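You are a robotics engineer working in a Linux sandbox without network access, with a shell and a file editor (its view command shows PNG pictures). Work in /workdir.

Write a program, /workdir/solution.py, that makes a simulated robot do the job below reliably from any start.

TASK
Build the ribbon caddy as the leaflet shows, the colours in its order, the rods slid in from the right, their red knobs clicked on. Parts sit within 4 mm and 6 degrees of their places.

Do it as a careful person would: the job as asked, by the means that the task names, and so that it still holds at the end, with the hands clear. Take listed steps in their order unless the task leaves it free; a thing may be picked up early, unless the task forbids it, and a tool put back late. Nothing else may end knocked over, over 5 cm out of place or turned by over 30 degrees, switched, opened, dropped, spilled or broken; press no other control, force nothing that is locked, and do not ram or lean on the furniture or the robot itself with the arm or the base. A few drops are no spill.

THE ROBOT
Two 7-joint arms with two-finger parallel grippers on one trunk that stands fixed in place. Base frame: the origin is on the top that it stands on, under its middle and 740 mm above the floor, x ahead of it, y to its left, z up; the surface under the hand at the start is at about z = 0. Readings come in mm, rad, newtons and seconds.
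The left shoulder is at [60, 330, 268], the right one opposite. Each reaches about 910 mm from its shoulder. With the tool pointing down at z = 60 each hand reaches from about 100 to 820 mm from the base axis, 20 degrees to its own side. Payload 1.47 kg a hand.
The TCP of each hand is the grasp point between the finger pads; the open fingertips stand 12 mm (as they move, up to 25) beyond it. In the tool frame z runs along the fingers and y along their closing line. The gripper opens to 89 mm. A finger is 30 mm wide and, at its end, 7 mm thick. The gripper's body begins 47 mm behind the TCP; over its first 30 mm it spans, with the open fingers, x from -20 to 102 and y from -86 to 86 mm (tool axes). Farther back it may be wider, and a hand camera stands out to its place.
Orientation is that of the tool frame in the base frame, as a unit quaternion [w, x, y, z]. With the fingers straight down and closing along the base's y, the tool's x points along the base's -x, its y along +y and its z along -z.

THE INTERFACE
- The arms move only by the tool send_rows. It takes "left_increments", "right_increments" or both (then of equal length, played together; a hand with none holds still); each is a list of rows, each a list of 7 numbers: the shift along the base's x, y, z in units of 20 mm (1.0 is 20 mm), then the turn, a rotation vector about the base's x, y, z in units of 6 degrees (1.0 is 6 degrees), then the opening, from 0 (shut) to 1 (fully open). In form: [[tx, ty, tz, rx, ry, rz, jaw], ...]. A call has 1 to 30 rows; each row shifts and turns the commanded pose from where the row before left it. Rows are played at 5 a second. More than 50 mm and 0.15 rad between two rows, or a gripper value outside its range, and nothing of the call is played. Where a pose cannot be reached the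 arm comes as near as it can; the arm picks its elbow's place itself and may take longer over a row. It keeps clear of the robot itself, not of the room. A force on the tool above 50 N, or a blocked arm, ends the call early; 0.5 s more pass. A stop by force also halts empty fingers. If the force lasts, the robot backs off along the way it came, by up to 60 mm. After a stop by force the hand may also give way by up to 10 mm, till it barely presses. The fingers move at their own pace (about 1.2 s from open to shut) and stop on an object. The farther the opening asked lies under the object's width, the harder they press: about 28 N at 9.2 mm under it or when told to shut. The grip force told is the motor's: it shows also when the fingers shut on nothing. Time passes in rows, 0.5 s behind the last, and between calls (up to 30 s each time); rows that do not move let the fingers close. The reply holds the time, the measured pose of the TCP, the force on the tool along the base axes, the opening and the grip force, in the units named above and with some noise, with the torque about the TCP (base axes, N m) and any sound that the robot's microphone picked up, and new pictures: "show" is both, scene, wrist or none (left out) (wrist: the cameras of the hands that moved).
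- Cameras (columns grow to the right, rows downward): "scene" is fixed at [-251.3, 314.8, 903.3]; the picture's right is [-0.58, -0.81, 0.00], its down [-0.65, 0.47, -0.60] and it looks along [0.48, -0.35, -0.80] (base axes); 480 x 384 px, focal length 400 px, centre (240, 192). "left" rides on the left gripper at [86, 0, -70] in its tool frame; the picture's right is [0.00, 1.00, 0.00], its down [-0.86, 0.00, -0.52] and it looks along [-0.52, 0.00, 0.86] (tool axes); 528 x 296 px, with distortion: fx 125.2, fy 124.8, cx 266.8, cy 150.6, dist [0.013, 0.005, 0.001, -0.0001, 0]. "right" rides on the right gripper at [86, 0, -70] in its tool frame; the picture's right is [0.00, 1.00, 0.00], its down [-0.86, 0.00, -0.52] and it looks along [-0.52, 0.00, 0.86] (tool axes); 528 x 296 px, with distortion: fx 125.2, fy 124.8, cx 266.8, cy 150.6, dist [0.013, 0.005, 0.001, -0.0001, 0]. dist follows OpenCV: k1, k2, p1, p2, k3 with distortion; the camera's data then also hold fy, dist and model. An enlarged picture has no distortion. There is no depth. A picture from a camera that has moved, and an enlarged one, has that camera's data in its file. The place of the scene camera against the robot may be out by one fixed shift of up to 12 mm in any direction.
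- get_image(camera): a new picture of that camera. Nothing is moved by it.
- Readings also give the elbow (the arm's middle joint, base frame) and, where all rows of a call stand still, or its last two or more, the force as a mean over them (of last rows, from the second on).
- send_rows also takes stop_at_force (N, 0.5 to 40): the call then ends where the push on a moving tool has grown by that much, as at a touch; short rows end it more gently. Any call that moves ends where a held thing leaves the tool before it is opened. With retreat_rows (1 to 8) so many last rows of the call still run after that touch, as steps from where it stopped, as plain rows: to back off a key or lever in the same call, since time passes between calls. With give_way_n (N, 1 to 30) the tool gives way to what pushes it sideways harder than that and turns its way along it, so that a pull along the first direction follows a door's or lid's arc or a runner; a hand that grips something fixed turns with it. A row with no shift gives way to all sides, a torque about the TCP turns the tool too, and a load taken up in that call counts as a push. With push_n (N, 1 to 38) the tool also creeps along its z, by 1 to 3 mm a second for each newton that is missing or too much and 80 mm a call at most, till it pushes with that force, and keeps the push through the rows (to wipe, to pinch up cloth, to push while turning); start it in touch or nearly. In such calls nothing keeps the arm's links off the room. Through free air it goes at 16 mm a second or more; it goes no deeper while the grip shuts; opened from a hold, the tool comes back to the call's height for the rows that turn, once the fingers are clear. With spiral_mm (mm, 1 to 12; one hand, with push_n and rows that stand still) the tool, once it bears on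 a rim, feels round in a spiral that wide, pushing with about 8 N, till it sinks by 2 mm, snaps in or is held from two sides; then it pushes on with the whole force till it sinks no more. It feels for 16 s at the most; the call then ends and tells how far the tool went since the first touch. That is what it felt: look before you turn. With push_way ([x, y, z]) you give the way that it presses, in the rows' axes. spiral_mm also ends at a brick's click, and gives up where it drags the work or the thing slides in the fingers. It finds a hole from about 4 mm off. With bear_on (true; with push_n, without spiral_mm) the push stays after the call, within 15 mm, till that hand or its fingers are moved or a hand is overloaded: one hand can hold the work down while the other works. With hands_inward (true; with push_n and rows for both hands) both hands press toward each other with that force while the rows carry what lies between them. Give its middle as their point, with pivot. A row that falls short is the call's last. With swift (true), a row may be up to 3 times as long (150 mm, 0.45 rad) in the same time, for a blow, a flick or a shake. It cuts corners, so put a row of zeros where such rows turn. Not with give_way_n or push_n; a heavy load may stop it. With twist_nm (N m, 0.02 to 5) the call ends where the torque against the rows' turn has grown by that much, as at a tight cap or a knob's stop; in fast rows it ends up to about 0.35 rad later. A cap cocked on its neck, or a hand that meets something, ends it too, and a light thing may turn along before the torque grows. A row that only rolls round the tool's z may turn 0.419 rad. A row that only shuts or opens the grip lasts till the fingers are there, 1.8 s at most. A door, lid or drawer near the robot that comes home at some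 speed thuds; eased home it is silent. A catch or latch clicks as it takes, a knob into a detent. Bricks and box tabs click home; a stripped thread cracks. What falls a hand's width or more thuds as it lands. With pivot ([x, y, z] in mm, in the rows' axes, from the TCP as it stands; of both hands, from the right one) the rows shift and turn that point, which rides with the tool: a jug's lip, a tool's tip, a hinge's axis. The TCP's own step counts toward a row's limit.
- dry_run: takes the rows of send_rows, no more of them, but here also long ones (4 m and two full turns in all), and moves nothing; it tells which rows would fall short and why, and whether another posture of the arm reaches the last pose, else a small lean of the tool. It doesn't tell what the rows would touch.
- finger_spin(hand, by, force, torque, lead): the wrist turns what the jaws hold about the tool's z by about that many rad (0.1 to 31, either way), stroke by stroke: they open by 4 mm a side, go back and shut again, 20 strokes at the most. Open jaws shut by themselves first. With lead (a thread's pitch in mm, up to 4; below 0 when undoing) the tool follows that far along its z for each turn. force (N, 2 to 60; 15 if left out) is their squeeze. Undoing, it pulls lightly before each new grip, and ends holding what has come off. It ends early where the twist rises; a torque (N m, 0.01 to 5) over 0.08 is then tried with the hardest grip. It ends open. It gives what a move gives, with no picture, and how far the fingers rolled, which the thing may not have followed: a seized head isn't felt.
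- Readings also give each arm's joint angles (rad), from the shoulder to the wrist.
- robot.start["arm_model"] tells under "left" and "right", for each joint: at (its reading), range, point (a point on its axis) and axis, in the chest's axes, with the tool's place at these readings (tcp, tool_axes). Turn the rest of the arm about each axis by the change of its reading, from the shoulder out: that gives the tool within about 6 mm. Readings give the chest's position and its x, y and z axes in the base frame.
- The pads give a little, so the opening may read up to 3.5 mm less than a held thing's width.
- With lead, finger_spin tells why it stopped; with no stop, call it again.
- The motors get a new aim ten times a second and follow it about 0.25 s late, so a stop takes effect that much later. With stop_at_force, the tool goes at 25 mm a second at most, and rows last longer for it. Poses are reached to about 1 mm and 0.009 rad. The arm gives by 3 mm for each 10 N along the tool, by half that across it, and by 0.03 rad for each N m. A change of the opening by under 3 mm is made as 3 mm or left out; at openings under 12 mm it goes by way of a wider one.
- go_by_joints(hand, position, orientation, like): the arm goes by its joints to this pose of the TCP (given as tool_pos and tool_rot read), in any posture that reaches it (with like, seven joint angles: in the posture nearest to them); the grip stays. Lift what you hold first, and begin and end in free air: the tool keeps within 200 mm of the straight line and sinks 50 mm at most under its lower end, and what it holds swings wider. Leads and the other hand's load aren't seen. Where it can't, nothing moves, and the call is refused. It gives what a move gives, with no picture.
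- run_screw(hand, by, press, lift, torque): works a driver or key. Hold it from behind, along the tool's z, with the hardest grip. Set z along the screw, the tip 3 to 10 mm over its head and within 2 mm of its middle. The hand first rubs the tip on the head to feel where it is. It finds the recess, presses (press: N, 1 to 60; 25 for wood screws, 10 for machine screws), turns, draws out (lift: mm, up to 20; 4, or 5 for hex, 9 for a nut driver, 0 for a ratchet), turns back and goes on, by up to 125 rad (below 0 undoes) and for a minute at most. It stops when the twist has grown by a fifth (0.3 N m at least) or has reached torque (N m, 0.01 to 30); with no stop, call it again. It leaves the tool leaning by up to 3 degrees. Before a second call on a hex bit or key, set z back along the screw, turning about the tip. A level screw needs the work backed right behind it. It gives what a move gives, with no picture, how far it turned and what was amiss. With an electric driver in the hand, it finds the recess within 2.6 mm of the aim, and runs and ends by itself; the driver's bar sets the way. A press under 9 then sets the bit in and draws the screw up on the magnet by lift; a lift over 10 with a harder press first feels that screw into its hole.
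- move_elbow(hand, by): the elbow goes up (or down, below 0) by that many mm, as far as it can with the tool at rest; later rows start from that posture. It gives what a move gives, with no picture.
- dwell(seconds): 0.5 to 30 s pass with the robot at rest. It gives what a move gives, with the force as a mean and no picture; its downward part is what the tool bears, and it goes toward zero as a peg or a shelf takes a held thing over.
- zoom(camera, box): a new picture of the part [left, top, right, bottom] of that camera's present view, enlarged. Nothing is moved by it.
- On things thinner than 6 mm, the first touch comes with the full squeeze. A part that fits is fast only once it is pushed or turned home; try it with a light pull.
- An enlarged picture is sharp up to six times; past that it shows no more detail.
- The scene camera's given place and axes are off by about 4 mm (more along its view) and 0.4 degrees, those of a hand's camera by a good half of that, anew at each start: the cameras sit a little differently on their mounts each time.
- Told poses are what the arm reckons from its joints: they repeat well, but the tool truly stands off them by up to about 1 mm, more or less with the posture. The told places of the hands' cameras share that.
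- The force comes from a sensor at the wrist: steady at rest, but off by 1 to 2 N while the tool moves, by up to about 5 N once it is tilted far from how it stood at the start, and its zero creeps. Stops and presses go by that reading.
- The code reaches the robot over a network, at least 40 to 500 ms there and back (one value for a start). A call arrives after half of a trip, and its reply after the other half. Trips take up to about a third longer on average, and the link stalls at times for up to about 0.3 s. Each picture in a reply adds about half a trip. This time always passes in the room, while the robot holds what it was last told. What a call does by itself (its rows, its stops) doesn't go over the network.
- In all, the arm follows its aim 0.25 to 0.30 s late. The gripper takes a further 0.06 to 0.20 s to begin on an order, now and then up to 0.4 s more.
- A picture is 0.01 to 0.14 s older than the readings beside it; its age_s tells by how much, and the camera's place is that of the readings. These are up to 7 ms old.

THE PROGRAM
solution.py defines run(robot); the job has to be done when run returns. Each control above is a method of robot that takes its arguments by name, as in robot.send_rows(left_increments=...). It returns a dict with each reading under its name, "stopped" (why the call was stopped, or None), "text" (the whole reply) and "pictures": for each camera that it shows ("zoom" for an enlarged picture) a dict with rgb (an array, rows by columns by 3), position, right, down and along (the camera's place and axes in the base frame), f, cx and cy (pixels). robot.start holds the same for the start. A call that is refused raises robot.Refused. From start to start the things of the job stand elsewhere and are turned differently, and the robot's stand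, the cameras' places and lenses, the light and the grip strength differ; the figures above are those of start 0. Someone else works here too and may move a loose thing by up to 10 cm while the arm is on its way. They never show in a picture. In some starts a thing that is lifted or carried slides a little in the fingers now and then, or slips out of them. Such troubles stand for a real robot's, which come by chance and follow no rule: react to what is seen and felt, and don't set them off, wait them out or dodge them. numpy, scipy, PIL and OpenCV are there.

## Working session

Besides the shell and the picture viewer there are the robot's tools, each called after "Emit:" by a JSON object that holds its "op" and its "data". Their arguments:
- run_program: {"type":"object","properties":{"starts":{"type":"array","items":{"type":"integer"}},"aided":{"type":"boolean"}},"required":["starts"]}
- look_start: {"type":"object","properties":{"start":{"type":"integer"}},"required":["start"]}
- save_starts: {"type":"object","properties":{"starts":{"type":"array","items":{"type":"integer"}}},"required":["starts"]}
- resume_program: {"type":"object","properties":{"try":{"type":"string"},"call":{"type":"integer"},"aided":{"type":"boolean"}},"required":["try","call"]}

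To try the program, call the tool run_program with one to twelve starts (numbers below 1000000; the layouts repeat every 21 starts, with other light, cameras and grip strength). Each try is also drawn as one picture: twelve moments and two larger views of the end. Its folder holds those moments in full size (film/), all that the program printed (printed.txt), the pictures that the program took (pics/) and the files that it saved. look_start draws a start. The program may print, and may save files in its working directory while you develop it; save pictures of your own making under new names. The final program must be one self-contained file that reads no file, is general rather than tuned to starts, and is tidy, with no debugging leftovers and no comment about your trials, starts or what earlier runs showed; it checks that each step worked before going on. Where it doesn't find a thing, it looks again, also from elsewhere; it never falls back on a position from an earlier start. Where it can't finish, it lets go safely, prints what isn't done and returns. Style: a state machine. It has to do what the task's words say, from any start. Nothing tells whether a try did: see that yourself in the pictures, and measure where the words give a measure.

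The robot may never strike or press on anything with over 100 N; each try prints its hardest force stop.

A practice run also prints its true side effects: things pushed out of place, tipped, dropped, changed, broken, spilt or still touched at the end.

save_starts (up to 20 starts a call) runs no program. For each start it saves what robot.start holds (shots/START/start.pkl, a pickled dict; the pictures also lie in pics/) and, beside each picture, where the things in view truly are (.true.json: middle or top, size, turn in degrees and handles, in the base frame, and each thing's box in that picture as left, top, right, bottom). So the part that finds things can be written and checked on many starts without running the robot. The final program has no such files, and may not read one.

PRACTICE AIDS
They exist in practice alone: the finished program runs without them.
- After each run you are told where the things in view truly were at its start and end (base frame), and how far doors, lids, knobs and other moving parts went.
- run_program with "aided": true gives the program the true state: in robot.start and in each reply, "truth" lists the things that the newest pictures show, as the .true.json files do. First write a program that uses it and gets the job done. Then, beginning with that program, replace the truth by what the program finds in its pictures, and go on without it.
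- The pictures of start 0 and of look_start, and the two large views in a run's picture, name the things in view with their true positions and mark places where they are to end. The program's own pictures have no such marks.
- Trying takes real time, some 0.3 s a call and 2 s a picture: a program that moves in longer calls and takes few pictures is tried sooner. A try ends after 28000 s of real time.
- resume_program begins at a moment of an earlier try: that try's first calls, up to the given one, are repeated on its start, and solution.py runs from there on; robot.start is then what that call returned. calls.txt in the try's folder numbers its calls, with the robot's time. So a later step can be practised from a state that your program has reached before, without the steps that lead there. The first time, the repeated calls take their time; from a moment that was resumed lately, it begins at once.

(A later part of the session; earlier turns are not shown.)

```bash
cd /workdir && cat src/50_arm.py src/55_room.py src/60_parts.py
```

```text
# ---------------------------------------------------------------------------
# The robot: readings, moves and pictures
# ---------------------------------------------------------------------------

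CARRY_HEIGHT = 108.0


def hover_over(tool, rise, backwards=0.5):
    """Where the open fingers come from and go back to: higher by rise, in the plane of their pads."""
    closing = tool[:3, 1]
    way = Z - closing * closing[2] - backwards * tool[:3, 2]
    return shift(way * rise / way[2]) @ tool


class Setback(Exception):
    """A step did not work; the state machine decides what to do about it."""

    blame = 12.0  # what it adds to the cost of trying the step in the same way again


class OutOfReach(Setback):
    """An arm could not get to where it was sent."""

    blame = 80.0

    def __init__(self, arm):
        super().__init__(f"the {arm.side} hand could not reach its aim")


class Refusal(Setback):
    """The robot refused a call and did not move."""


class Lost(Setback):
    """Things are not where they were believed to be, so the table has to be looked over again."""

    def __init__(self, what, how):
        super().__init__(f"the {what.name} {how}")


class Arm:
    """One arm with its gripper and its camera."""

    def __init__(self, robot, side):
        start = robot.start
        self.robot, self.side = robot, side
        self.kinematics = Kinematics(start["arm_model"][side], np.round(start["chest position"]))
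        self.outward = np.sign(self.kinematics.shoulder[1])
        x, y, _ = self.kinematics.shoulder + (150, self.outward * 280, 0)
        self.parked = next(self.kinematics.postures(tool_down(x, y, 360, self.outward * 90)))
        self.other = None
        self.load = None
        self.clicked = False
        self._read(start)
        self.opening = self.width
        self.lens = start["pictures"][side]
        self.picture_size = np.array(self.lens["rgb"].shape[1::-1], float)
        self.told_mount = inverse(self.pose) @ camera_pose(self.lens)
        self.mount = Offset(Offset.MOUNT)
        self.table_tint = TABLE_TINT

    def _read(self, reply):
        w, x, y, z = reply[self.side + "_tool_rot"]
        self.pose = shift(reply[self.side + "_tool_pos"])
        self.pose[:3, :3] = Rotation.from_quat([x, y, z, w]).as_matrix()
        self.joints = np.array(reply[self.side + "_joint angles"])
        self.width = reply[self.side + "_width"]
        self.force = np.array(reply[self.side + "_contact_force"])
        self.moment = np.array(reply[self.side + "_moment"])
        if self.load:
            self.load.pose = self.pose @ self.load.in_hand

    def call(self, control, **arguments):
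        """Use a control of the robot and take the readings of both arms from its reply."""
        try:
            reply = getattr(self.robot, control)(**arguments)
        except self.robot.Refused as refusal:
            raise Refusal(f"{control} was refused: {refusal}") from refusal
        self._read(reply)
        self.other._read(reply)
        self.clicked |= bool(re.search(r"heard:.*(snap|click)", reply["text"]))
        for arm in (self, self.other):
            if arm.load and arm.width < arm.load.grip.width - 5:
                part, arm.load = arm.load, None
                raise Lost(part, "slipped out of the fingers")
        return reply

    def gripper(self):
        return Thing("gripper", gripper_shape(round(self.width)), pose=self.pose)

    def rest(self, seconds=0.5):
        return self.call("dwell", seconds=seconds)

    def rows(self, start, end, speed):
        """Equal rows along the straight line between two poses."""
        way, rotvec = place(end) - place(start), rotvec_between(start, end)
        count = int(np.clip(np.ceil(max(np.linalg.norm(way) / (speed / 5), np.linalg.norm(rotvec) / 0.06)), 1, 28))
        return [[*(way / count / 20).tolist(), *(np.degrees(rotvec) / count / 6).tolist(), self._jaw()]] * count

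    def still_rows(self, count):
        return [[0.0] * 6 + [self._jaw()]] * count

    def _jaw(self):
        return float(np.clip(self.opening / FULL_OPENING, 0, 1))

    def play(self, rows, **options):
        return self.call("send_rows", **{self.side + "_increments": rows}, **options)

    def glide(self, target, speed=100.0, **options):
        """Go straight to the target; tells why the move was stopped, or None."""
        return self.play(self.rows(self.pose, target, speed) + self.still_rows(2), **options)["stopped"]

    def move(self, target, speed=100.0):
        """Go straight to the target through free air."""
        for _ in range(2):
            stopped = self.glide(target, speed)
            if stopped:
                raise Setback(stopped)
            if distance(self.pose, target) < 3 and angle_between(self.pose, target) < 2:
                return
        raise OutOfReach(self)

    def settle(self, target):
        """Go straight to the target through free air and take out what error remains."""
        self.move(target, 60.0)
        for _ in range(3):
            if distance(self.pose, target) < 0.3 and angle_between(self.pose, target) < 0.15:
                return
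            self.glide(between(self.pose, target, 0.7))

    def feel(self, target, force, speed=15.0):
        """Go towards the target till the tool meets this force; tells by how far it stopped short."""
        way = unit(place(target) - place(self.pose))
        reply = self.play(self.rows(self.pose, target, speed) + self.still_rows(2), stop_at_force=force)
        if "out of reach" in reply["text"]:
            raise OutOfReach(self)
        return float((place(target) - place(self.pose)) @ way)

    def thread(self, poses, force):
        """Follow poses from the first, where the tool stands, unless it meets this force; tells if it got through."""
        for start, end in itertools.pairwise(poses):
            start = shift(0.5 * (place(self.pose) - place(start))) @ start
            if self.play(self.rows(start, end, 20.0) + self.still_rows(1), stop_at_force=force)["stopped"]:
                return False
        return True

    def press_against_other(self, way, most):
        """Push this way, giving to sideways forces while the other hand stands its ground, till there is a click."""
        other, stand, unloaded = self.other, self.other.pose, self.force
        for _ in range(25):
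            force = self.force - unloaded
            if self.clicked or -force @ way > most:
                return
            steps = {self: 2.5 * way + 0.2 * (force - way * (force @ way)), other: place(stand) - place(other.pose)}
            self.call("send_rows", **{arm.side + "_increments": arm.rows(np.eye(4), shift(step), 100.0)
                                      + arm.still_rows(4) for arm, step in steps.items()})

    def ease(self, way):
        """Give way to the push that the tool feels along this way."""
        give = 0.4 * np.clip(self.force @ way - 1, 0, 35)
        self.play(self.rows(np.eye(4), shift(give * way), 40.0) + self.still_rows(2))

    def withdraw(self, way):
        """Back off this way from what the shut fingers push, then rise clear."""
        self.ease(way)
        self.move(shift(10 * way) @ self.pose, 40.0)
        self.move(hover_over(self.pose, 80))

    def let_go(self, pose):
        """Leave the load where it now rests, at this pose, and rise clear of it."""
        part, self.load = self.load, None
        part.pose = pose
        self.set_opening(part.grip.width + 5)
        self.move(hover_over(self.pose, CARRY_HEIGHT - part.lowest()))

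    def get_clear(self):
        """Rise from among the things on the table, with the load if there is one and with nothing else."""
        rise = CARRY_HEIGHT - (self.load.lowest() if self.load else self.pose[2, 3] - 30)
        if rise < 5:
            return
        if not self.load and self.opening < self.width - 3:
            self.set_opening(self.width + 6)
        top = shift(0, 0, rise) @ self.pose if self.load else hover_over(self.pose, rise)
        try:
            self.move(top, 50.0)
        except OutOfReach:
            self.move(shift(0.5 * rise * unit((place(top) - self.kinematics.shoulder) * (1, 1, 0))) @ top, 50.0)

    def search(self, way):
        """Feel round for the opening that the load has missed, and press it in."""
        self.play(self.still_rows(10), push_n=6, push_way=way.tolist(), spiral_mm=2.5)

    def set_opening(self, width):
        self.opening = width
        self.play(self.still_rows(4))

    def swing(self, joints, piece=1.3):
        """Go to a posture along the straight line between joint angles; in shorter pieces where one is refused."""
        pieces = int(np.abs(joints - self.joints)[:6].max() / piece) + 1 + (piece < 1)
        for posture in np.linspace(self.joints, joints, pieces + 1)[1:]:
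            pose = self.kinematics.tool_pose(posture)
            x, y, z, w = Rotation.from_matrix(pose[:3, :3]).as_quat().tolist()
            try:
                stopped = self.call("go_by_joints", hand=self.side, position=place(pose).tolist(),
                                    orientation=[w, x, y, z], like=posture.tolist())["stopped"]
            except Refusal:
                if piece > 0.2:
                    self.swing(posture, piece / 3)
                else:
                    self.move(pose)
            else:
                if stopped:
                    raise Setback(stopped)

    def pixels(self, points, pose):
        """Roughly where the hand's camera would show these points, with the tool at this pose."""
        local = apply(inverse(pose @ self.told_mount), np.atleast_2d(points))
        return self.lens["f"] * local[:, :2] / np.maximum(local[:, 2:], 10) + (self.lens["cx"], self.lens["cy"])

    def look(self, points, border=1.15, offset=None):
        """A picture from the hand's camera, enlarged as far as it still shows all these points."""
        pixels, size = self.pixels(points, self.pose), self.picture_size
        low, high = np.clip(pixels.min(0), 0, size), np.clip(pixels.max(0), 0, size)
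        half = size / 2 * np.clip(border * ((high - low) / size).max(), 1 / 6, 0.9)
        middle = np.clip((low + high) / 2, half, size - half)
        try:
            reply = self.robot.zoom(camera=self.side, box=np.r_[middle - half, middle + half].tolist())
        except self.robot.Refused as refusal:
            raise Refusal(f"zoom was refused: {refusal}") from refusal
        return View(reply["pictures"]["zoom"], self, offset)


# ---------------------------------------------------------------------------
# Keeping clear: which postures are free, and the ways between them
# ---------------------------------------------------------------------------

class Room:
    """The two arms and what stands on the table."""

    SWIVELS = (0.0, 0.5, -0.5)
    TRAVEL_GAP = 14.0

    def __init__(self, robot):
        self.left, self.right = self.arms = Arm(robot, "left"), Arm(robot, "right")
        self.left.other, self.right.other = self.right, self.left
        self.guards = np.vstack([moved_balls(shift(arm.kinematics.shoulder), GUARD_BALLS) for arm in self.arms])
        self.things, self.furniture = [], []

    def known(self):
        return [thing for thing in self.things + self.furniture if thing.pose is not None]

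    def loads(self):
        return [arm.load for arm in self.arms if arm.load]

    def gap(self, balls, spare=(), table=True):
        """The least room between the balls and the table or what stands on it, other than the spared things."""
        least = (balls[:, 2] - balls[:, 3]).min() if table else 100.0
        for thing in self.known():
            if thing not in (*spare, *self.loads()):
                if (np.linalg.norm(balls[:, :3] - thing.middle(), axis=1) - balls[:, 3]).min() < (
                        least + thing.shape.radius):
                    least = min(least, thing.gap(balls))
        return least

    def hand_fits(self, pose, width, spare=(), may_touch=False):
        """Whether the hand has room to work at this pose."""
        return (self.gap(moved_balls(pose, body_balls(width)), spare) > 5
                and self.gap(moved_balls(pose, finger_balls(width)), spare) > (-5 if may_touch else 0.3))

    @staticmethod
    def arm_balls(arm, joints, width=None):
        """The balls of the links, and those of the hand with what it holds."""
        links, tool = arm.kinematics.balls(joints)
        hand = hand_balls(arm.width if width is None else width)
        if arm.load:
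            hand = np.vstack([hand, moved_balls(arm.load.in_hand, arm.load.shape.balls)])
        return links, moved_balls(tool, hand)

    def own_slack(self, arm, joints, width):
        """The room to spare between the arm, at this opening, and itself, the post and the things on the table."""
        (links, hand), tool = self.arm_balls(arm, joints, width), arm.kinematics.tool_pose(joints)
        forearm = np.vstack(links[4:])
        gripper = moved_balls(tool, np.vstack([finger_balls(width), body_balls(width)]))
        fixed = np.vstack([POST_BALLS, arm.other.kinematics.links[0]])
        return min(ball_gap(gripper, self.guards), ball_gap(hand, links[0]), ball_gap(hand, np.vstack(links[1:4])) - 15,
                   ball_gap(np.vstack(links[5:]), np.vstack(links[:2])) - 15,
                   ball_gap(moved_balls(tool, CAMERA_BALL), forearm) - 15,
                   ball_gap(np.vstack([*links[2:], hand]), fixed) - 20, self.gap(forearm) - 25)

    def mutual_slack(self, arm, joints, other_joints):
        """The room to spare between the two arms."""
        links, hand = self.arm_balls(arm, joints)
        other_links, other_hand = self.arm_balls(arm.other, other_joints)
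        return ball_gap(np.vstack([*links[1:], hand]), np.vstack([*other_links[1:], other_hand])) - 25

    def slack(self, arm, joints):
        """The room to spare all round, were the arm to pass through this posture at speed."""
        return min(self.gap(self.arm_balls(arm, joints)[1]) - self.TRAVEL_GAP, self.own_slack(arm, joints, arm.width),
                   self.mutual_slack(arm, joints, arm.other.joints))

    def reach(self, arm, poses, width):
        """Postures in which the arm can pass straight through these poses at this opening, or None."""
        kinematics = arm.kinematics
        for swivel in self.SWIVELS:
            for joints in kinematics.postures(poses[-1], swivel):
                postures = []
                for pose in poses[::-1]:
                    joints = kinematics.follow(joints, pose)
                    if joints is None or min(self.own_slack(arm, joints, width),
                                             self.mutual_slack(arm, joints, arm.other.parked)) < 3:
                        break
                    postures.insert(0, joints)
                else:
                    return postures
        return None

    @staticmethod
    def detours(arm, goal):
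        """Postures by way of which the arm may get to the goal: lifted ones first, then ones drawn by chance."""
        kinematics, ends, chance = arm.kinematics, (arm.joints, goal), np.random.default_rng(0)
        for joints in ends:
            lifted = kinematics.follow(joints, shift(0, 0, 110) @ kinematics.tool_pose(joints))
            if lifted is not None:
                yield lifted
        for joints in ends:
            yield np.r_[joints[0], -0.45, 0, 2.1, 0, 1.5, joints[6]]
        for spread in np.linspace(0.1, 0.6, 120):
            joints = ends[0] + chance.random(7) * (ends[1] - ends[0]) + chance.normal(0, spread, 7)
            joints[3] -= spread
            if kinematics.is_easy(joints):
                yield joints

    def route(self, arm, goal):
        """Postures that lead to the goal along free straight lines between joint angles, or None."""
        least = min(0.0, self.slack(arm, arm.joints) - 3)

        def is_open(start, end):
            count = int((np.abs(end - start) * (14, 14, 14, 14, 9, 9, 5)).max()) + 2
            return all(self.slack(arm, joints) > least for joints in np.linspace(end, start, count))

        def way_to(stop, ways):
            shortest = sorted(ways, key=lambda way: np.abs(np.diff([*way, stop], axis=0)).sum())[:4]
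            return next((way for way in shortest if is_open(way[-1], stop)), None)

        if not is_open(goal, goal):
            return None
        if is_open(arm.joints, goal):
            return [goal]
        trees = [[arm.joints]], [[goal]]
        for stop in self.detours(arm, goal):
            there, back = ways = [way_to(stop, tree) for tree in trees]
            if there and back:
                return [*there[1:], stop, *back[::-1]]
            for tree, way in zip(trees, ways):
                if way:
                    tree.append([*way, stop])
        return None

    def travel(self, arm, goal, then=()):
        """Go to a posture; the other arm first leaves if it is in the way of that or of the postures to come."""
        apart = all(self.mutual_slack(arm, joints, arm.other.joints) > 0 for joints in (goal, *then))
        route = self.route(arm, goal) if apart else None
        if route is None:
            self.park(arm.other)
            route = self.route(arm, goal)
        self.drive(arm, route)

    def park(self, arm):
        self.drive(arm, self.route(arm, arm.parked))

    @staticmethod
    def drive(arm, route):
        if route is None:
            raise Setback(f"there is no free way for the {arm.side} arm")
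        for joints in route:
            if np.abs(joints - arm.joints).max() > 0.02:
                arm.swing(joints)


# ---------------------------------------------------------------------------
# The parts, how they are gripped and where the leaflet puts them
# ---------------------------------------------------------------------------

class Grip:
    """A way to hold a part: the tool's pose in the part's frame, and the openings that go with it."""

    def __init__(self, point, yaw, lean, depth, width, room, penalty=0.0):
        """The fingertips go depth beyond the point; before and after, the fingers stand room wider than the part."""
        self.pose = tool_down(*point, yaw) @ turn(Y, lean) @ shift(0, 0, depth - fingertip(width - 2))
        self.width, self.opening, self.penalty = width, width + room, penalty


def corner_depth(reach, lean):
    """How deep a leaning finger goes if its lower corner is to get this far down."""
    return (reach - 15 * abs(np.sin(np.radians(lean)))) / np.cos(np.radians(lean))


def end_grip(way, lean, flip, below, penalty):
    """A grip on a round end that is led along x, either way: the fingers stay behind x = 0 and go below the axis."""
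    sine, cosine = np.sin(np.radians(lean)), np.cos(np.radians(lean))
    point = (-way * (2.5 + 15 * cosine), 0, 15 * sine - below)
    return Grip(point, 180 * flip, lean * way * (-1 if flip else 1), 0, 24, 14, penalty)


class Stance:
    """A way in which a part rests, the height at which it is then best told from above, and what it lies in."""

    def __init__(self, pose, height, holder=None):
        self.pose, self.height, self.holder = pose, height, holder

    def centred(self, shape):
        """The pose that has the shape in this stance with its middle above the origin."""
        return shift(-apply(self.pose, shape.middle) * (1, 1, 0)) @ self.pose


class Kind:
    """What the parts of one sort have in common."""

    def __init__(self, name, shape, grips, turns, stances, way=-Z, run=0.0, leading=None, edge_colour=None):
        """The turns leave a part looking the same. It is laid out in the first of the stances, and may come to the
        others by a fall. It goes into its seat along way, over the length of run, with the leading points first."""
        self.name, self.shape, self.grips, self.turns, self.stances = name, shape, grips, turns, stances
        self.way, self.run, self.leading, self.edge_colour = way, run, leading or [shape.middle], edge_colour
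        self.lift = shift(0, 0, 20 if stances[0].holder else 4)


LEANS = (0, 15, -15, 30, -30, 45, -45)
HALF_TURNS = [np.eye(4), turn(Z, 180)]
ROLLS = [turn(X, angle) for angle in range(0, 360, 15)]

BASES = Kind(
    "base", BASE,
    grips=[Grip((0, row, 34), yaw, 0, 8.5, 53, 9) for row in (-ROW, ROW) for yaw in (0, 180)],
    turns=[np.eye(4)], stances=[Stance(np.eye(4), 22)])
PANELS = Kind(
    "end panel", PANEL,
    grips=[Grip((0, 0, 52), 90, lean, corner_depth(18, lean), 12, 16) for lean in LEANS],
    turns=HALF_TURNS, run=24,
    stances=[Stance(shift(0, 0, 6), 68, PANEL_RACK), Stance(np.eye(4), 62), Stance(shift(0, 0, 6) @ turn(Y, 90), 11)])
REELS = Kind(
    "reel", REEL,
    grips=[Grip((0, 0, 0), 0, lean, corner_depth(13, lean), 54, 10) for lean in LEANS]
    + [Grip((side * out, 0, 0), 0, -side * lean, corner_depth(13, lean), 54, 10, 30)
       for side in (1, -1) for lean, out in ((30, 11), (45, 6))]
    + [Grip((0, 0, 0), 90, 0, depth, 22, 8, 30 - 2 * depth) for depth in (0, -10)],
    turns=[half @ roll for half in HALF_TURNS for roll in ROLLS], run=30,
    stances=[Stance(shift(0, 0, 31), 46, TRAY), Stance(shift(0, 0, 27), 42), Stance(shift(0, 0, 11) @ turn(Y, 90), 21)])
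RODS = Kind(
    "rod", ROD,
    grips=[end_grip(-1, lean, flip, below, 13 - below) for lean in (0, 15) for flip in (0, 1) for below in (13, 9)],
    turns=ROLLS, way=-X, run=262, leading=[(-235, 0, 0)], edge_colour="shaded beech",
    stances=[Stance(shift(0, 0, 17), 17, ROD_RACK), Stance(shift(0, 0, 12) @ turn(Y, -1.7), 8.5)])
KNOBS = Kind(
    "knob", KNOB,
    grips=[end_grip(1, lean, flip, below, penalty) for flip in (0, 1)
           for lean, below, penalty in ((30, 19, 0), (45, 21, 0), (60, 22, 0), (90, 15, 0), (0, 9, 20), (-30, 4, 40))],
    turns=ROLLS, way=X, run=36, edge_colour="rosy",
    stances=[Stance(turn(Y, 90), 13), Stance(shift(0, 0, 12), 14), Stance(shift(0, 0, 22) @ turn(Y, -90), 19)])
BARS = Kind(
    "slotted bar", BAR,
    grips=[Grip((x, 0, 24), 0, lean, corner_depth(depth + abs(lean) / 8, lean), 10, 14, 15 - depth)
           for x in (-19, 19) for lean in LEANS for depth in (15, 10)],
    turns=HALF_TURNS, run=45, leading=[(-128, 0, 12), (128, 0, 12)], edge_colour="glossy walnut",
    stances=[Stance(np.eye(4), 20), Stance(shift(0, 0, 5) @ turn(X, 90), 9),
             Stance(shift(0, 0, 24) @ turn(X, 180), 14)])


class Part(Thing):
    """A part of the caddy. Its pose is None while it is not known, and follows the base while it has a seat."""

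    def __init__(self, kind, colour, pose=None):
        super().__init__(f"{colour} {kind.name}" if kind is REELS else kind.name, kind.shape, colour, pose)
        self.kind, self.edge_colour = kind, kind.edge_colour or colour
        self.in_hand = self.grip = None
        self.holder = Thing("holder", kind.stances[0].holder)

    @property
    def pose(self):
        return self.seat.pose if self.seat else self.loose_pose

    @pose.setter
    def pose(self, pose):
        self.seat, self.loose_pose = None, pose

    @property
    def carrier(self):
        return self.seat.base if self.seat and self.kind is PANELS else None

    def turn_shows(self):
        """Whether the part is long enough for a picture to tell that it has turned between the pads."""
        return self.shape.radius > 50


class Spot:
    """A place to put a part down on the table."""

    def __init__(self, pose):
        self.pose, self.way, self.run = pose, -Z, 15.0


class Seat:
    """A place in the caddy for a part of this kind and colour."""

    def __init__(self, name, kind, colour, base, point):
        self.name, self.kind, self.colour, self.base, self.point = name, kind, colour, base, point
        self.run = kind.run

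    @property
    def pose(self):
        return self.base.pose @ shift(self.point)

    @property
    def way(self):
        return self.base.pose[:3, :3] @ self.kind.way

    def shortfall(self, part):
        """How far the part has yet to go along the way in."""
        return float((place(self.pose) - place(part.pose)) @ self.way)

    def misfit(self, part, back=0.0):
        """By how many mm and degrees the part is off its place, or off the place that far back on the way in."""
        pose = shift(-back * self.way) @ self.pose
        axes = 1 if len(self.kind.turns) > 2 else 3
        cosine = np.abs(np.diag(pose[:3, :3].T @ part.pose[:3, :3]))[:axes].min()
        return np.linalg.norm(part.middle() - apply(pose, part.shape.middle)), np.degrees(np.arccos(min(cosine, 1)))

    def has_entered(self, part):
        """Whether a rod or knob is so far in that it only needs pushing."""
        back = self.shortfall(part)
        return self.kind in (RODS, KNOBS) and -6 < back < self.run / 2 and self.misfit(part, back)[0] < 6


def leaflet_seats(base):
    """The seats in the order of the leaflet's steps, seen from the side of the base with the red label."""
    rows = (("back", 1, ("blue", "purple", "pink", "white", "black")),
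            ("front", -1, ("red", "orange", "yellow", "green", "teal")))
    seats = [Seat(f"{end} panel", PANELS, "cream", base, (x, 0, 12)) for end, x in (("left", -109), ("right", 109))]
    seats += [Seat(f"{colour} reel", REELS, colour, base, (38 * k - 76, side * ROW, 51))
              for _, side, colours in rows for k, colour in enumerate(colours)]
    seats += [Seat(f"{row} rod", RODS, "beech", base, (115, side * ROW, 52.5)) for row, side, _ in rows]
    seats += [Seat(f"{row} knob", KNOBS, "red", base, (-115, side * ROW, 52.5)) for row, side, _ in rows]
    return seats + [Seat(f"{row} bar", BARS, "walnut", base, (0, side * 80, 28)) for row, side, _ in rows]
```

```bash
cd /workdir && sleep 200; tail -20 /tmp/fake16.txt; cat src/40_view.py src/45_find.py
```

```text
The ribbon caddy is built.
layout 16 robot s 1030 real 173 base [295. 100.   0.] -97 missing []
# ---------------------------------------------------------------------------
# Pictures: colours, outlines and the fitting of poses
# ---------------------------------------------------------------------------

# A colour is told by its tint (log red over blue, log green over the two), once the camera's cast is taken
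# out, and by its log brightness over the table's.
TABLE_TINT = np.array([-0.1, 0.0])
# name: hue (the tint's direction), (least, most) strength of the tint, tolerance across it, (least, most) brightness
COLOURS = {
    "table": (180, (0.01, 0.22), 0.06, (-1.0, 0.8)),
    "cream": (6, (0.01, 0.25), 0.06, (-1.2, 1.0)),
    "beech": (7, (0.27, 0.62), 0.05, (-0.7, 1.0)),
    "shaded beech": (7, (0.25, 0.65), 0.06, (-1.8, 1.0)),
    "oak": (1, (0.38, 1.20), 0.10, (-1.6, 0.8)),
    "walnut": (-4, (0.15, 0.72), 0.07, (-2.2, -0.25)),
    "glossy walnut": (-4, (0.12, 1.00), 0.08, (-3.0, 0.0)),
    "label": (-29, (0.35, 1.70), 0.16, (-2.4, 0.6)),
    "red": (-29, (0.62, 1.90), 0.17, (-1.8, 0.8)),
    "rosy": (-25, (0.12, 1.90), 0.17, (-2.5, 0.9)),
    "orange": (2, (0.92, 2.10), 0.16, (-1.2, 0.9)),
    "yellow": (19, (0.70, 2.30), 0.17, (-1.4, 0.9)),
    "green": (94, (0.28, 1.10), 0.22, (-1.8, 0.6)),
    "teal": (154, (0.40, 1.80), 0.20, (-1.8, 0.6)),
    "blue": (189, (0.42, 1.50), 0.16, (-2.0, 0.6)),
    "purple": (251, (0.28, 1.00), 0.18, (-2.0, 0.6)),
    "pink": (-41, (0.22, 0.78), 0.13, (-1.2, 0.9)),
    "white": (6, (0.01, 0.28), 0.08, (-0.9, 1.0)),
    "black": (-3, (-0.05, 0.36), 0.10, (-4.0, -0.72)),
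}
BURN_OUT = ("white", "cream")  # in strong light these lose their tint


def tints(rgb):
    level = np.log(np.asarray(rgb, np.float32) + 6)
    red, green, blue = np.moveaxis(level, -1, 0)
    return np.stack([red - blue, green - (red + blue) / 2, level.max(-1)], -1)


def table_tint(rgb):
    """The tint and brightness of the table, which is the bluest of the pale things in a picture."""
    values = tints(cv2.blur(rgb, (3, 3))[::3, ::3]).reshape(-1, 3)
    pale = (np.abs(values[:, 0]) < 0.6) & (np.abs(values[:, 1]) < 0.15) & (values[:, 2] > np.log(60))
    values = values[pale] if pale.sum() > 50 else values
    least, most = np.percentile(values[:, 0], [8, 40])
    return np.median(values[(values[:, 0] >= least) & (values[:, 0] <= most)], axis=0)


def within(value, least, most, softness):
    return np.clip(0.5 + np.minimum(value - least, most - value) / softness, 0, 1)


def camera_pose(picture):
    pose = shift(picture["position"])
    axes = np.c_[picture["right"], picture["down"], picture["along"]]
    pose[:3, :3] = Rotation.from_matrix(axes).as_matrix()
    return pose


class Offset:
    """How a camera truly stands off its told pose, with the doubt about that along and about its axes."""

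    MOUNT, POSTURE = (1.5, 1.5, 2.0, 0.2, 0.2, 0.2), (1.0, 1.0, 1.0, 0.1, 0.1, 0.1)

    def __init__(self, spread):
        self.pose, self.doubt = np.eye(4), np.diag(np.square(spread))


class View:
    """An enlarged picture from a hand's camera, with the grippers as they stood."""

    def __init__(self, picture, arm, offset=None):
        self.arm, self.rgb = arm, np.ascontiguousarray(picture["rgb"])
        self.smooth = cv2.GaussianBlur(self.rgb.astype(np.float32), (0, 0), 0.7)
        self.focal, self.centre = picture["f"], np.array([picture["cx"], picture["cy"]]) - 0.5
        self.told_camera = camera_pose(picture)
        self.offset = offset or Offset(Offset.POSTURE)
        self.brightness = table_tint(self.rgb)[2]
        self.grippers = [arm.gripper(), arm.other.gripper()]

    @property
    def camera(self):
        return self.told_camera @ self.arm.mount.pose @ self.offset.pose

    def project(self, points):
        """Pixels and depths of points; those behind the camera land far outside the picture."""
        local = apply(inverse(self.camera), points)
        depth = np.maximum(local[..., 2], 1e-3)
        return self.focal * local[..., :2] / depth[..., None] + self.centre, depth

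    def rays(self, pixels):
        return np.c_[(pixels - self.centre) / self.focal, np.ones(len(pixels))] @ self.camera[:3, :3].T

    def shows(self, pixels, border=0):
        return ((pixels >= border) & (pixels <= np.array(self.rgb.shape[1::-1]) - 1 - border)).all(-1)

    def sample(self, pixels):
        """The colours at a two-dimensional array of pixels."""
        pixels = np.clip(pixels, -10, 2000).astype(np.float32)
        return cv2.remap(self.smooth, pixels, None, cv2.INTER_LINEAR, borderMode=cv2.BORDER_REPLICATE)

    def likeness(self, rgb, colour):
        """From 0 to 1: how well these values of the picture agree with the colour."""
        hue, (least, most), across, (darkest, brightest) = COLOURS[colour]
        values = tints(rgb)
        seen = values[..., :2] - (self.arm.table_tint - TABLE_TINT)
        way = turn(Z, hue)[:2, 0]
        like = (within(seen @ way, least, most, 0.03 + 0.12 * most)
                * within(seen @ (-way[1], way[0]), -across, across, 0.6 * across)
                * within(values[..., 2] - self.brightness, darkest, brightest, 0.25))
        return np.maximum(like, within(rgb.min(-1), 240, np.inf, 10)) if colour in BURN_OUT else like

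    def unhidden(self, points, things):
        """Which points no gripper and none of the things hides."""
        free = np.ones(len(points), bool)
        for thing in self.grippers + list(things):
            free &= thing.hit(place(self.camera), points) > 0.995
        return free

    def open_pixels(self, things):
        """1 where the picture shows the room and 0 where it shows a gripper or one of the things."""
        height, width = self.rgb.shape[:2]
        pixels = np.mgrid[2:height:4, 2:width:4][::-1].transpose(1, 2, 0)
        free = self.unhidden(place(self.camera) + 1000 * self.rays(pixels.reshape(-1, 2)), things)
        return cv2.resize(free.reshape(pixels.shape[:2]).astype(np.float32), (width, height))

    def surface(self, thing, others):
        """How well the picture agrees with the thing's colour, at a spread of the spots where the thing should show."""
        eye, points = place(self.camera), apply(thing.pose, thing.shape.inner)
        points = eye + np.minimum(thing.hit(eye, points), 1)[:, None] * (points - eye)
        points = points[np.linalg.norm(apply(inverse(thing.pose), points)[:, 1:], axis=1) >= thing.shape.hub]
        pixels = self.project(points)[0]
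        pixels = pixels[self.shows(pixels) & self.unhidden(points, [other for other in others if other is not thing])]
        return self.likeness(self.sample(pixels[None])[0], thing.colour) if len(pixels) else np.zeros(0)

    def outline(self, thing, others):
        """Points of the thing's outline that should show here, with their pixels, outward normals and mm a pixel."""
        shape, eye = thing.shape, place(self.camera)
        sight = unit(shape.points - apply(inverse(thing.pose), eye))
        facing = -np.array([(faces * sight).sum(1) for faces in (shape.first_faces, shape.second_faces)])
        # A flat face seen at a glancing angle may mirror the table, so that either of its edges looks like the outline.
        glancing = (facing.max(0) < 0.33) & ((shape.first_faces * shape.second_faces).sum(1) < 0.1)
        rim = ((facing[0] > 0) != (facing[1] > 0)) & ~glancing
        outward = unit(np.cross(shape.tangents[rim], sight[rim]))
        outward *= np.sign((outward * (shape.first_faces + shape.second_faces)[rim]).sum(1))[:, None]
        points, outward = apply(thing.pose, shape.points[rim]), outward @ thing.pose[:3, :3].T
        pixels, depth = self.project(points)
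        along = unit(self.project(points + shape.tangents[rim] @ thing.pose[:3, :3].T)[0] - pixels)
        normals = along[:, ::-1] * (1, -1)
        normals *= np.sign((normals * (self.project(points + outward)[0] - pixels)).sum(1))[:, None]
        keep = self.shows(pixels, 4) & np.isinf(thing.hit(eye, points + 0.3 * outward))
        keep &= np.isinf(thing.hit(eye, points + 1.5 * outward))
        for side in (-1.0, 1.0):
            keep[keep] = self.unhidden((points + side * outward)[keep], others)
        return points[keep], pixels[keep], normals[keep], depth[keep] / self.focal

    def edges(self, pixels, normals, reach, colour):
        """How far out along each normal the colour ends, within reach, in pixels; NaN where it does not."""
        span = int(min(reach.max(), 60)) + 5
        steps = np.arange(-span, span + 0.1, 0.5)
        lines = pixels[:, None] + steps[None, :, None] * normals[:, None]
        along = (normals[:, ::-1] * (1, -1))[:, None]
        profile = np.mean([self.sample(lines + k * along) for k in (-1.5, 0, 1.5)], axis=0)
        like = ndimage.uniform_filter1d(self.likeness(profile, colour), 3, axis=1)
        slope = np.linalg.norm(ndimage.gaussian_filter1d(profile, 1.5, axis=1, order=1), axis=2)
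        before, after = np.roll(slope, 1, 1), np.roll(slope, -1, 1)
        score = np.roll(like, 5, 1) * (1.25 - np.roll(like, -5, 1)) * np.sqrt(np.maximum(slope - 0.5, 0))
        score *= (slope >= before) & (slope > after) & (np.abs(steps) <= np.minimum(reach, span - 4)[:, None])
        best = (np.arange(len(pixels)), (score * (1 - 0.5 * (steps / reach[:, None]) ** 2)).argmax(1))
        fine = 0.25 * (after - before)[best] / np.maximum((2 * slope - before - after)[best], 1e-6)
        return np.where(score[best] > 0.25, steps[best[1]] + fine, np.nan)


class Match:
    """A thing's outline in one view, each point paired with the plane of sight through the edge found for it."""

    def __init__(self, view, thing, others, reach):
        self.view, self.thing, self.body = view, thing, thing.carrier or thing
        points, pixels, normals, scale = view.outline(thing, [other for other in others if other is not thing])
        self.expected = len(points)
        out = view.edges(pixels, normals, np.maximum(reach / scale, 2.0), thing.edge_colour) if len(points) else scale
        found = np.isfinite(out)
        pixels, normals = (pixels + out[:, None] * normals)[found], normals[found]
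        planes = unit(np.cross(view.rays(pixels), view.rays(pixels + normals[:, ::-1] * (1, -1))))
        self.points = apply(inverse(thing.pose), points[found])
        self.planes = planes @ view.camera[:3, :3]
        self.noise = 0.1 + 0.5 * scale[found]

    def misses(self):
        """The points and the planes' normals in the base frame, and how far each point is off its plane."""
        points, planes = apply(self.thing.pose, self.points), self.planes @ self.view.camera[:3, :3].T
        return points, planes, ((points - place(self.view.camera)) * planes).sum(1)


SWELL = 0.25


def twist_pose(twist):
    return shift(twist[:3]) @ spin(np.radians(twist[3:]))


def twist_slopes(frame, points, planes):
    """How the misses grow with shifts along and turns about the axes of a frame."""
    axes = frame[:3, :3]
    return np.c_[planes @ axes, np.radians(np.cross(points - place(frame), planes) @ axes)]


def fit(doubts, views, others=(), reach=6.0, offsets=()):
    """Move things till their outlines lie on the edges in the views.

    doubts holds for each thing the covariance of its pose, along and about its own axes through its middle. The
    given offsets of cameras are corrected as well. Gives for each thing the share of its outline that was found
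    where it now stands.
    """
    unknowns = [*doubts, *offsets]
    columns = {one: slice(6 * k, 6 * k + 6) for k, one in enumerate(unknowns)}
    total = np.zeros(6 * len(unknowns))
    doubt = block_diag(*doubts.values(), *(offset.doubt for offset in offsets))
    stiffness = np.linalg.inv(doubt + 1e-8 * np.eye(len(total)))
    reaches = [reach] + [reach * 0.55 ** k for k in range(8) if reach * 0.55 ** k > 1.5] + [1.5]
    pieces = [*doubts, *(other for other in others if other.carrier in doubts)]
    for width in reaches:
        matches = [Match(view, piece, others, width) for view in views for piece in pieces]
        for softness in (0.5 * width, 0.25 * width, 0.1 * width, 0.0):
            normal, pull = stiffness.copy(), stiffness @ total
            for match in matches:
                points, planes, miss = match.misses()
                slopes = np.zeros((len(miss), len(total)))
                frame = match.body.pose @ shift(match.body.shape.middle)
                slopes[:, columns[match.body]] = twist_slopes(frame, points, planes)
                for offset in (match.view.offset, match.view.arm.mount):
                    if offset in columns:
                        slopes[:, columns[offset]] = -twist_slopes(match.view.camera, points, planes)
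                weight = 1 / (1 + (miss / (match.noise + softness)) ** 2) / (2 * match.noise) ** 2
                # Blur may swell or shrink a whole outline a little, which must not pass for a change of distance.
                swell, firmness = weight @ slopes, weight.sum() + 1 / SWELL ** 2
                normal += slopes.T @ (weight[:, None] * slopes) - np.outer(swell, swell) / firmness
                pull += slopes.T @ (weight * miss) - swell * (weight @ miss) / firmness
            step = -np.linalg.solve(normal, pull)
            total += step
            for thing in doubts:
                middle = thing.shape.middle
                thing.pose = thing.pose @ shift(middle) @ twist_pose(step[columns[thing]]) @ shift(-middle)
            for offset in offsets:
                offset.pose = offset.pose @ twist_pose(step[columns[offset]])
    return {thing: sum((np.abs(m.misses()[2]) < 0.4 + 2 * m.noise).sum() for m in matches if m.body is thing)
            / max(sum(m.expected for m in matches if m.body is thing), 20) for thing in doubts}


def best_fit(thing, doubt, guesses, views, others, reach):
    """Fit the thing from one guess after another till one agrees well; gives the best share of its outline."""
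    found = []
    for guess in guesses:
        thing.pose = guess
        found.append((fit({thing: doubt}, views, others, reach)[thing] + 0.05 * (not found), thing.pose))
        if found[-1][0] > 0.85:
            break
    share, thing.pose = max(found, key=lambda entry: entry[0])
    return share


def fill(thing, views, others):
    """The share of the thing's visible surface that has its colour."""
    values = np.concatenate([view.surface(thing, others) for view in views])
    return float(values.sum() / max(len(values), 10))


# ---------------------------------------------------------------------------
# Finding things on the table
# ---------------------------------------------------------------------------

def plane_doubt(normal, within_plane, across, tilt, turns=True):
    """The doubt, along and about a thing's axes, if it can only slide and turn in the plane with this normal."""
    along = np.outer(normal, normal)
    flat = np.eye(3) - along
    twist = within_plane if turns else tilt
    return block_diag(within_plane ** 2 * flat + across ** 2 * along, tilt ** 2 * flat + twist ** 2 * along)


def slide_doubt(part, spread):
    return plane_doubt(part.in_hand[1, :3], spread, 0.5, 0.5, part.turn_shows())


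def level_doubt(thing, within_plane=6.0, across=0.5, tilt=0.0):
    return plane_doubt(thing.pose[2, :3], within_plane, across, tilt)


class Chart:
    """A map of part of the table as from above, merged from several views."""

    CELL = 2.0

    def __init__(self, views, low, high, screens=()):
        """The screens are things that hide the table and are left out of the map."""
        self.views = views
        self.grid = np.mgrid[low[0]:high[0]:self.CELL, low[1]:high[1]:self.CELL, 0:1][..., 0].transpose(1, 2, 0)
        self.open = [view.open_pixels(screens) for view in views]

    def layer(self, colour, height):
        """How much each cell looks like the colour in all the views, were it at this height."""
        points = self.grid + height * Z
        total, weights = np.zeros(points.shape[:2]), np.full(points.shape[:2], 1e-4)
        for view, open_pixels in zip(self.views, self.open):
            pixels = np.clip(view.project(points)[0], -10, 2000).astype(np.float32)
            weight = cv2.remap(open_pixels, pixels, None, cv2.INTER_NEAREST)
            weight = weight * unit(points - place(view.camera))[..., 2] ** 4
            like = view.likeness(view.smooth, colour).astype(np.float32)
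            total += weight * cv2.remap(like, pixels, None, cv2.INTER_LINEAR, borderMode=cv2.BORDER_REPLICATE)
            weights += weight
        return (total / weights).astype(np.float32) ** 2

    def spots(self, thing, stance, count, others):
        """The poses, best first, where a slice through the thing in this stance best matches its colour."""
        shape, height, centred = thing.shape, stance.height, stance.centred(thing.shape)
        layer = self.layer(thing.colour, height)
        for other in others:
            if other.colour and other is not thing:
                corners = (other.corners() - self.grid[0, 0])[:, 1::-1] / self.CELL
                cv2.fillConvexPoly(layer, cv2.convexHull(corners.round().astype(np.int32)), 0)
        half = int(shape.radius / self.CELL) + 8
        cells = np.mgrid[-half:half + 1, -half:half + 1, 0:1][..., 0].transpose(1, 2, 0) * self.CELL + height * Z
        inside = shape.holds(apply(inverse(centred), cells))
        away = ndimage.distance_transform_edt(~inside) * self.CELL
        ring = (away > 3) & (away < 13)
        stencil = (inside / inside.sum() - 0.7 * ring / ring.sum()).astype(np.float32)
        best, best_yaw = np.zeros_like(layer), np.zeros_like(layer)
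        for yaw in np.arange(0, 180, np.clip(300 / shape.radius, 2.5, 15)):
            turned = cv2.warpAffine(stencil, cv2.getRotationMatrix2D((half, half), yaw, 1), stencil.shape)
            score = cv2.filter2D(layer, -1, turned, borderType=cv2.BORDER_CONSTANT)
            best_yaw[score > best] = yaw
            best = np.maximum(best, score)
        spots = []
        yaws = (0, 180) if shape.radius > 50 else (0, 40, -40, 90, 180)
        while len(spots) < len(yaws) * count and best.max() > 0.15:
            cell = np.unravel_index(best.argmax(), best.shape)
            level = flat_pose(*self.grid[cell][:2], best_yaw[cell])
            spots += [level @ turn(Z, yaw) @ centred for yaw in yaws]
            extent = np.abs(cells[inside][:, :2]).max(0) + 8
            best[(np.abs(apply(inverse(level), self.grid)[..., :2]) < extent).all(-1)] = 0
        return spots

    def nearest_views(self, point):
        showing = [view for view in self.views if view.shows(view.project(point)[0])]
        return sorted(showing, key=lambda view: np.linalg.norm(place(view.camera) - point))[:3]

    def merit(self, thing, others, reach):
        """Fit the thing on its level, and tell from 0 to about 1 how well the pictures bear it out.

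        It counts for more in line with another of its sort, as in a tray: a shadow may look like a black reel.
        """
        views = self.nearest_views(thing.middle())
        if not views:
            return 0.0
        merit = fit({thing: level_doubt(thing)}, views, others, reach)[thing] * fill(thing, views, others)
        in_line = any(np.linalg.norm(place(inverse(other.pose) @ thing.pose)[1:]) < 4
                      for other in others if other.shape is thing.shape and other is not thing)
        return merit * (1.3 if in_line else 1.0)

    def find(self, thing, stances, count, others, hints=()):
        """Up to count places where the thing may be, best first: each a merit, a pose and a stance."""
        found, before = [], thing.pose
        guesses = [(pose, stance) for stance in stances for pose in self.spots(thing, stance, count + 2, others)]
        for pose, stance in [*hints, *guesses]:
            thing.pose = pose
            found.append((self.merit(thing, others, 8), thing.pose, stance))
        thing.pose = before
        distinct, rivals = [], [other for other in others if other is not thing]
        for merit, pose, stance in sorted(found, key=lambda entry: -entry[0]):
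            inner = apply(pose, thing.shape.inner)
            if all(other.shape.holds(apply(inverse(other.pose), inner)).mean() < 0.15 for other in rivals):
                distinct.append((merit, pose, stance))
                rivals.append(Thing(thing.name, thing.shape, pose=pose))
        return distinct[:count]
```

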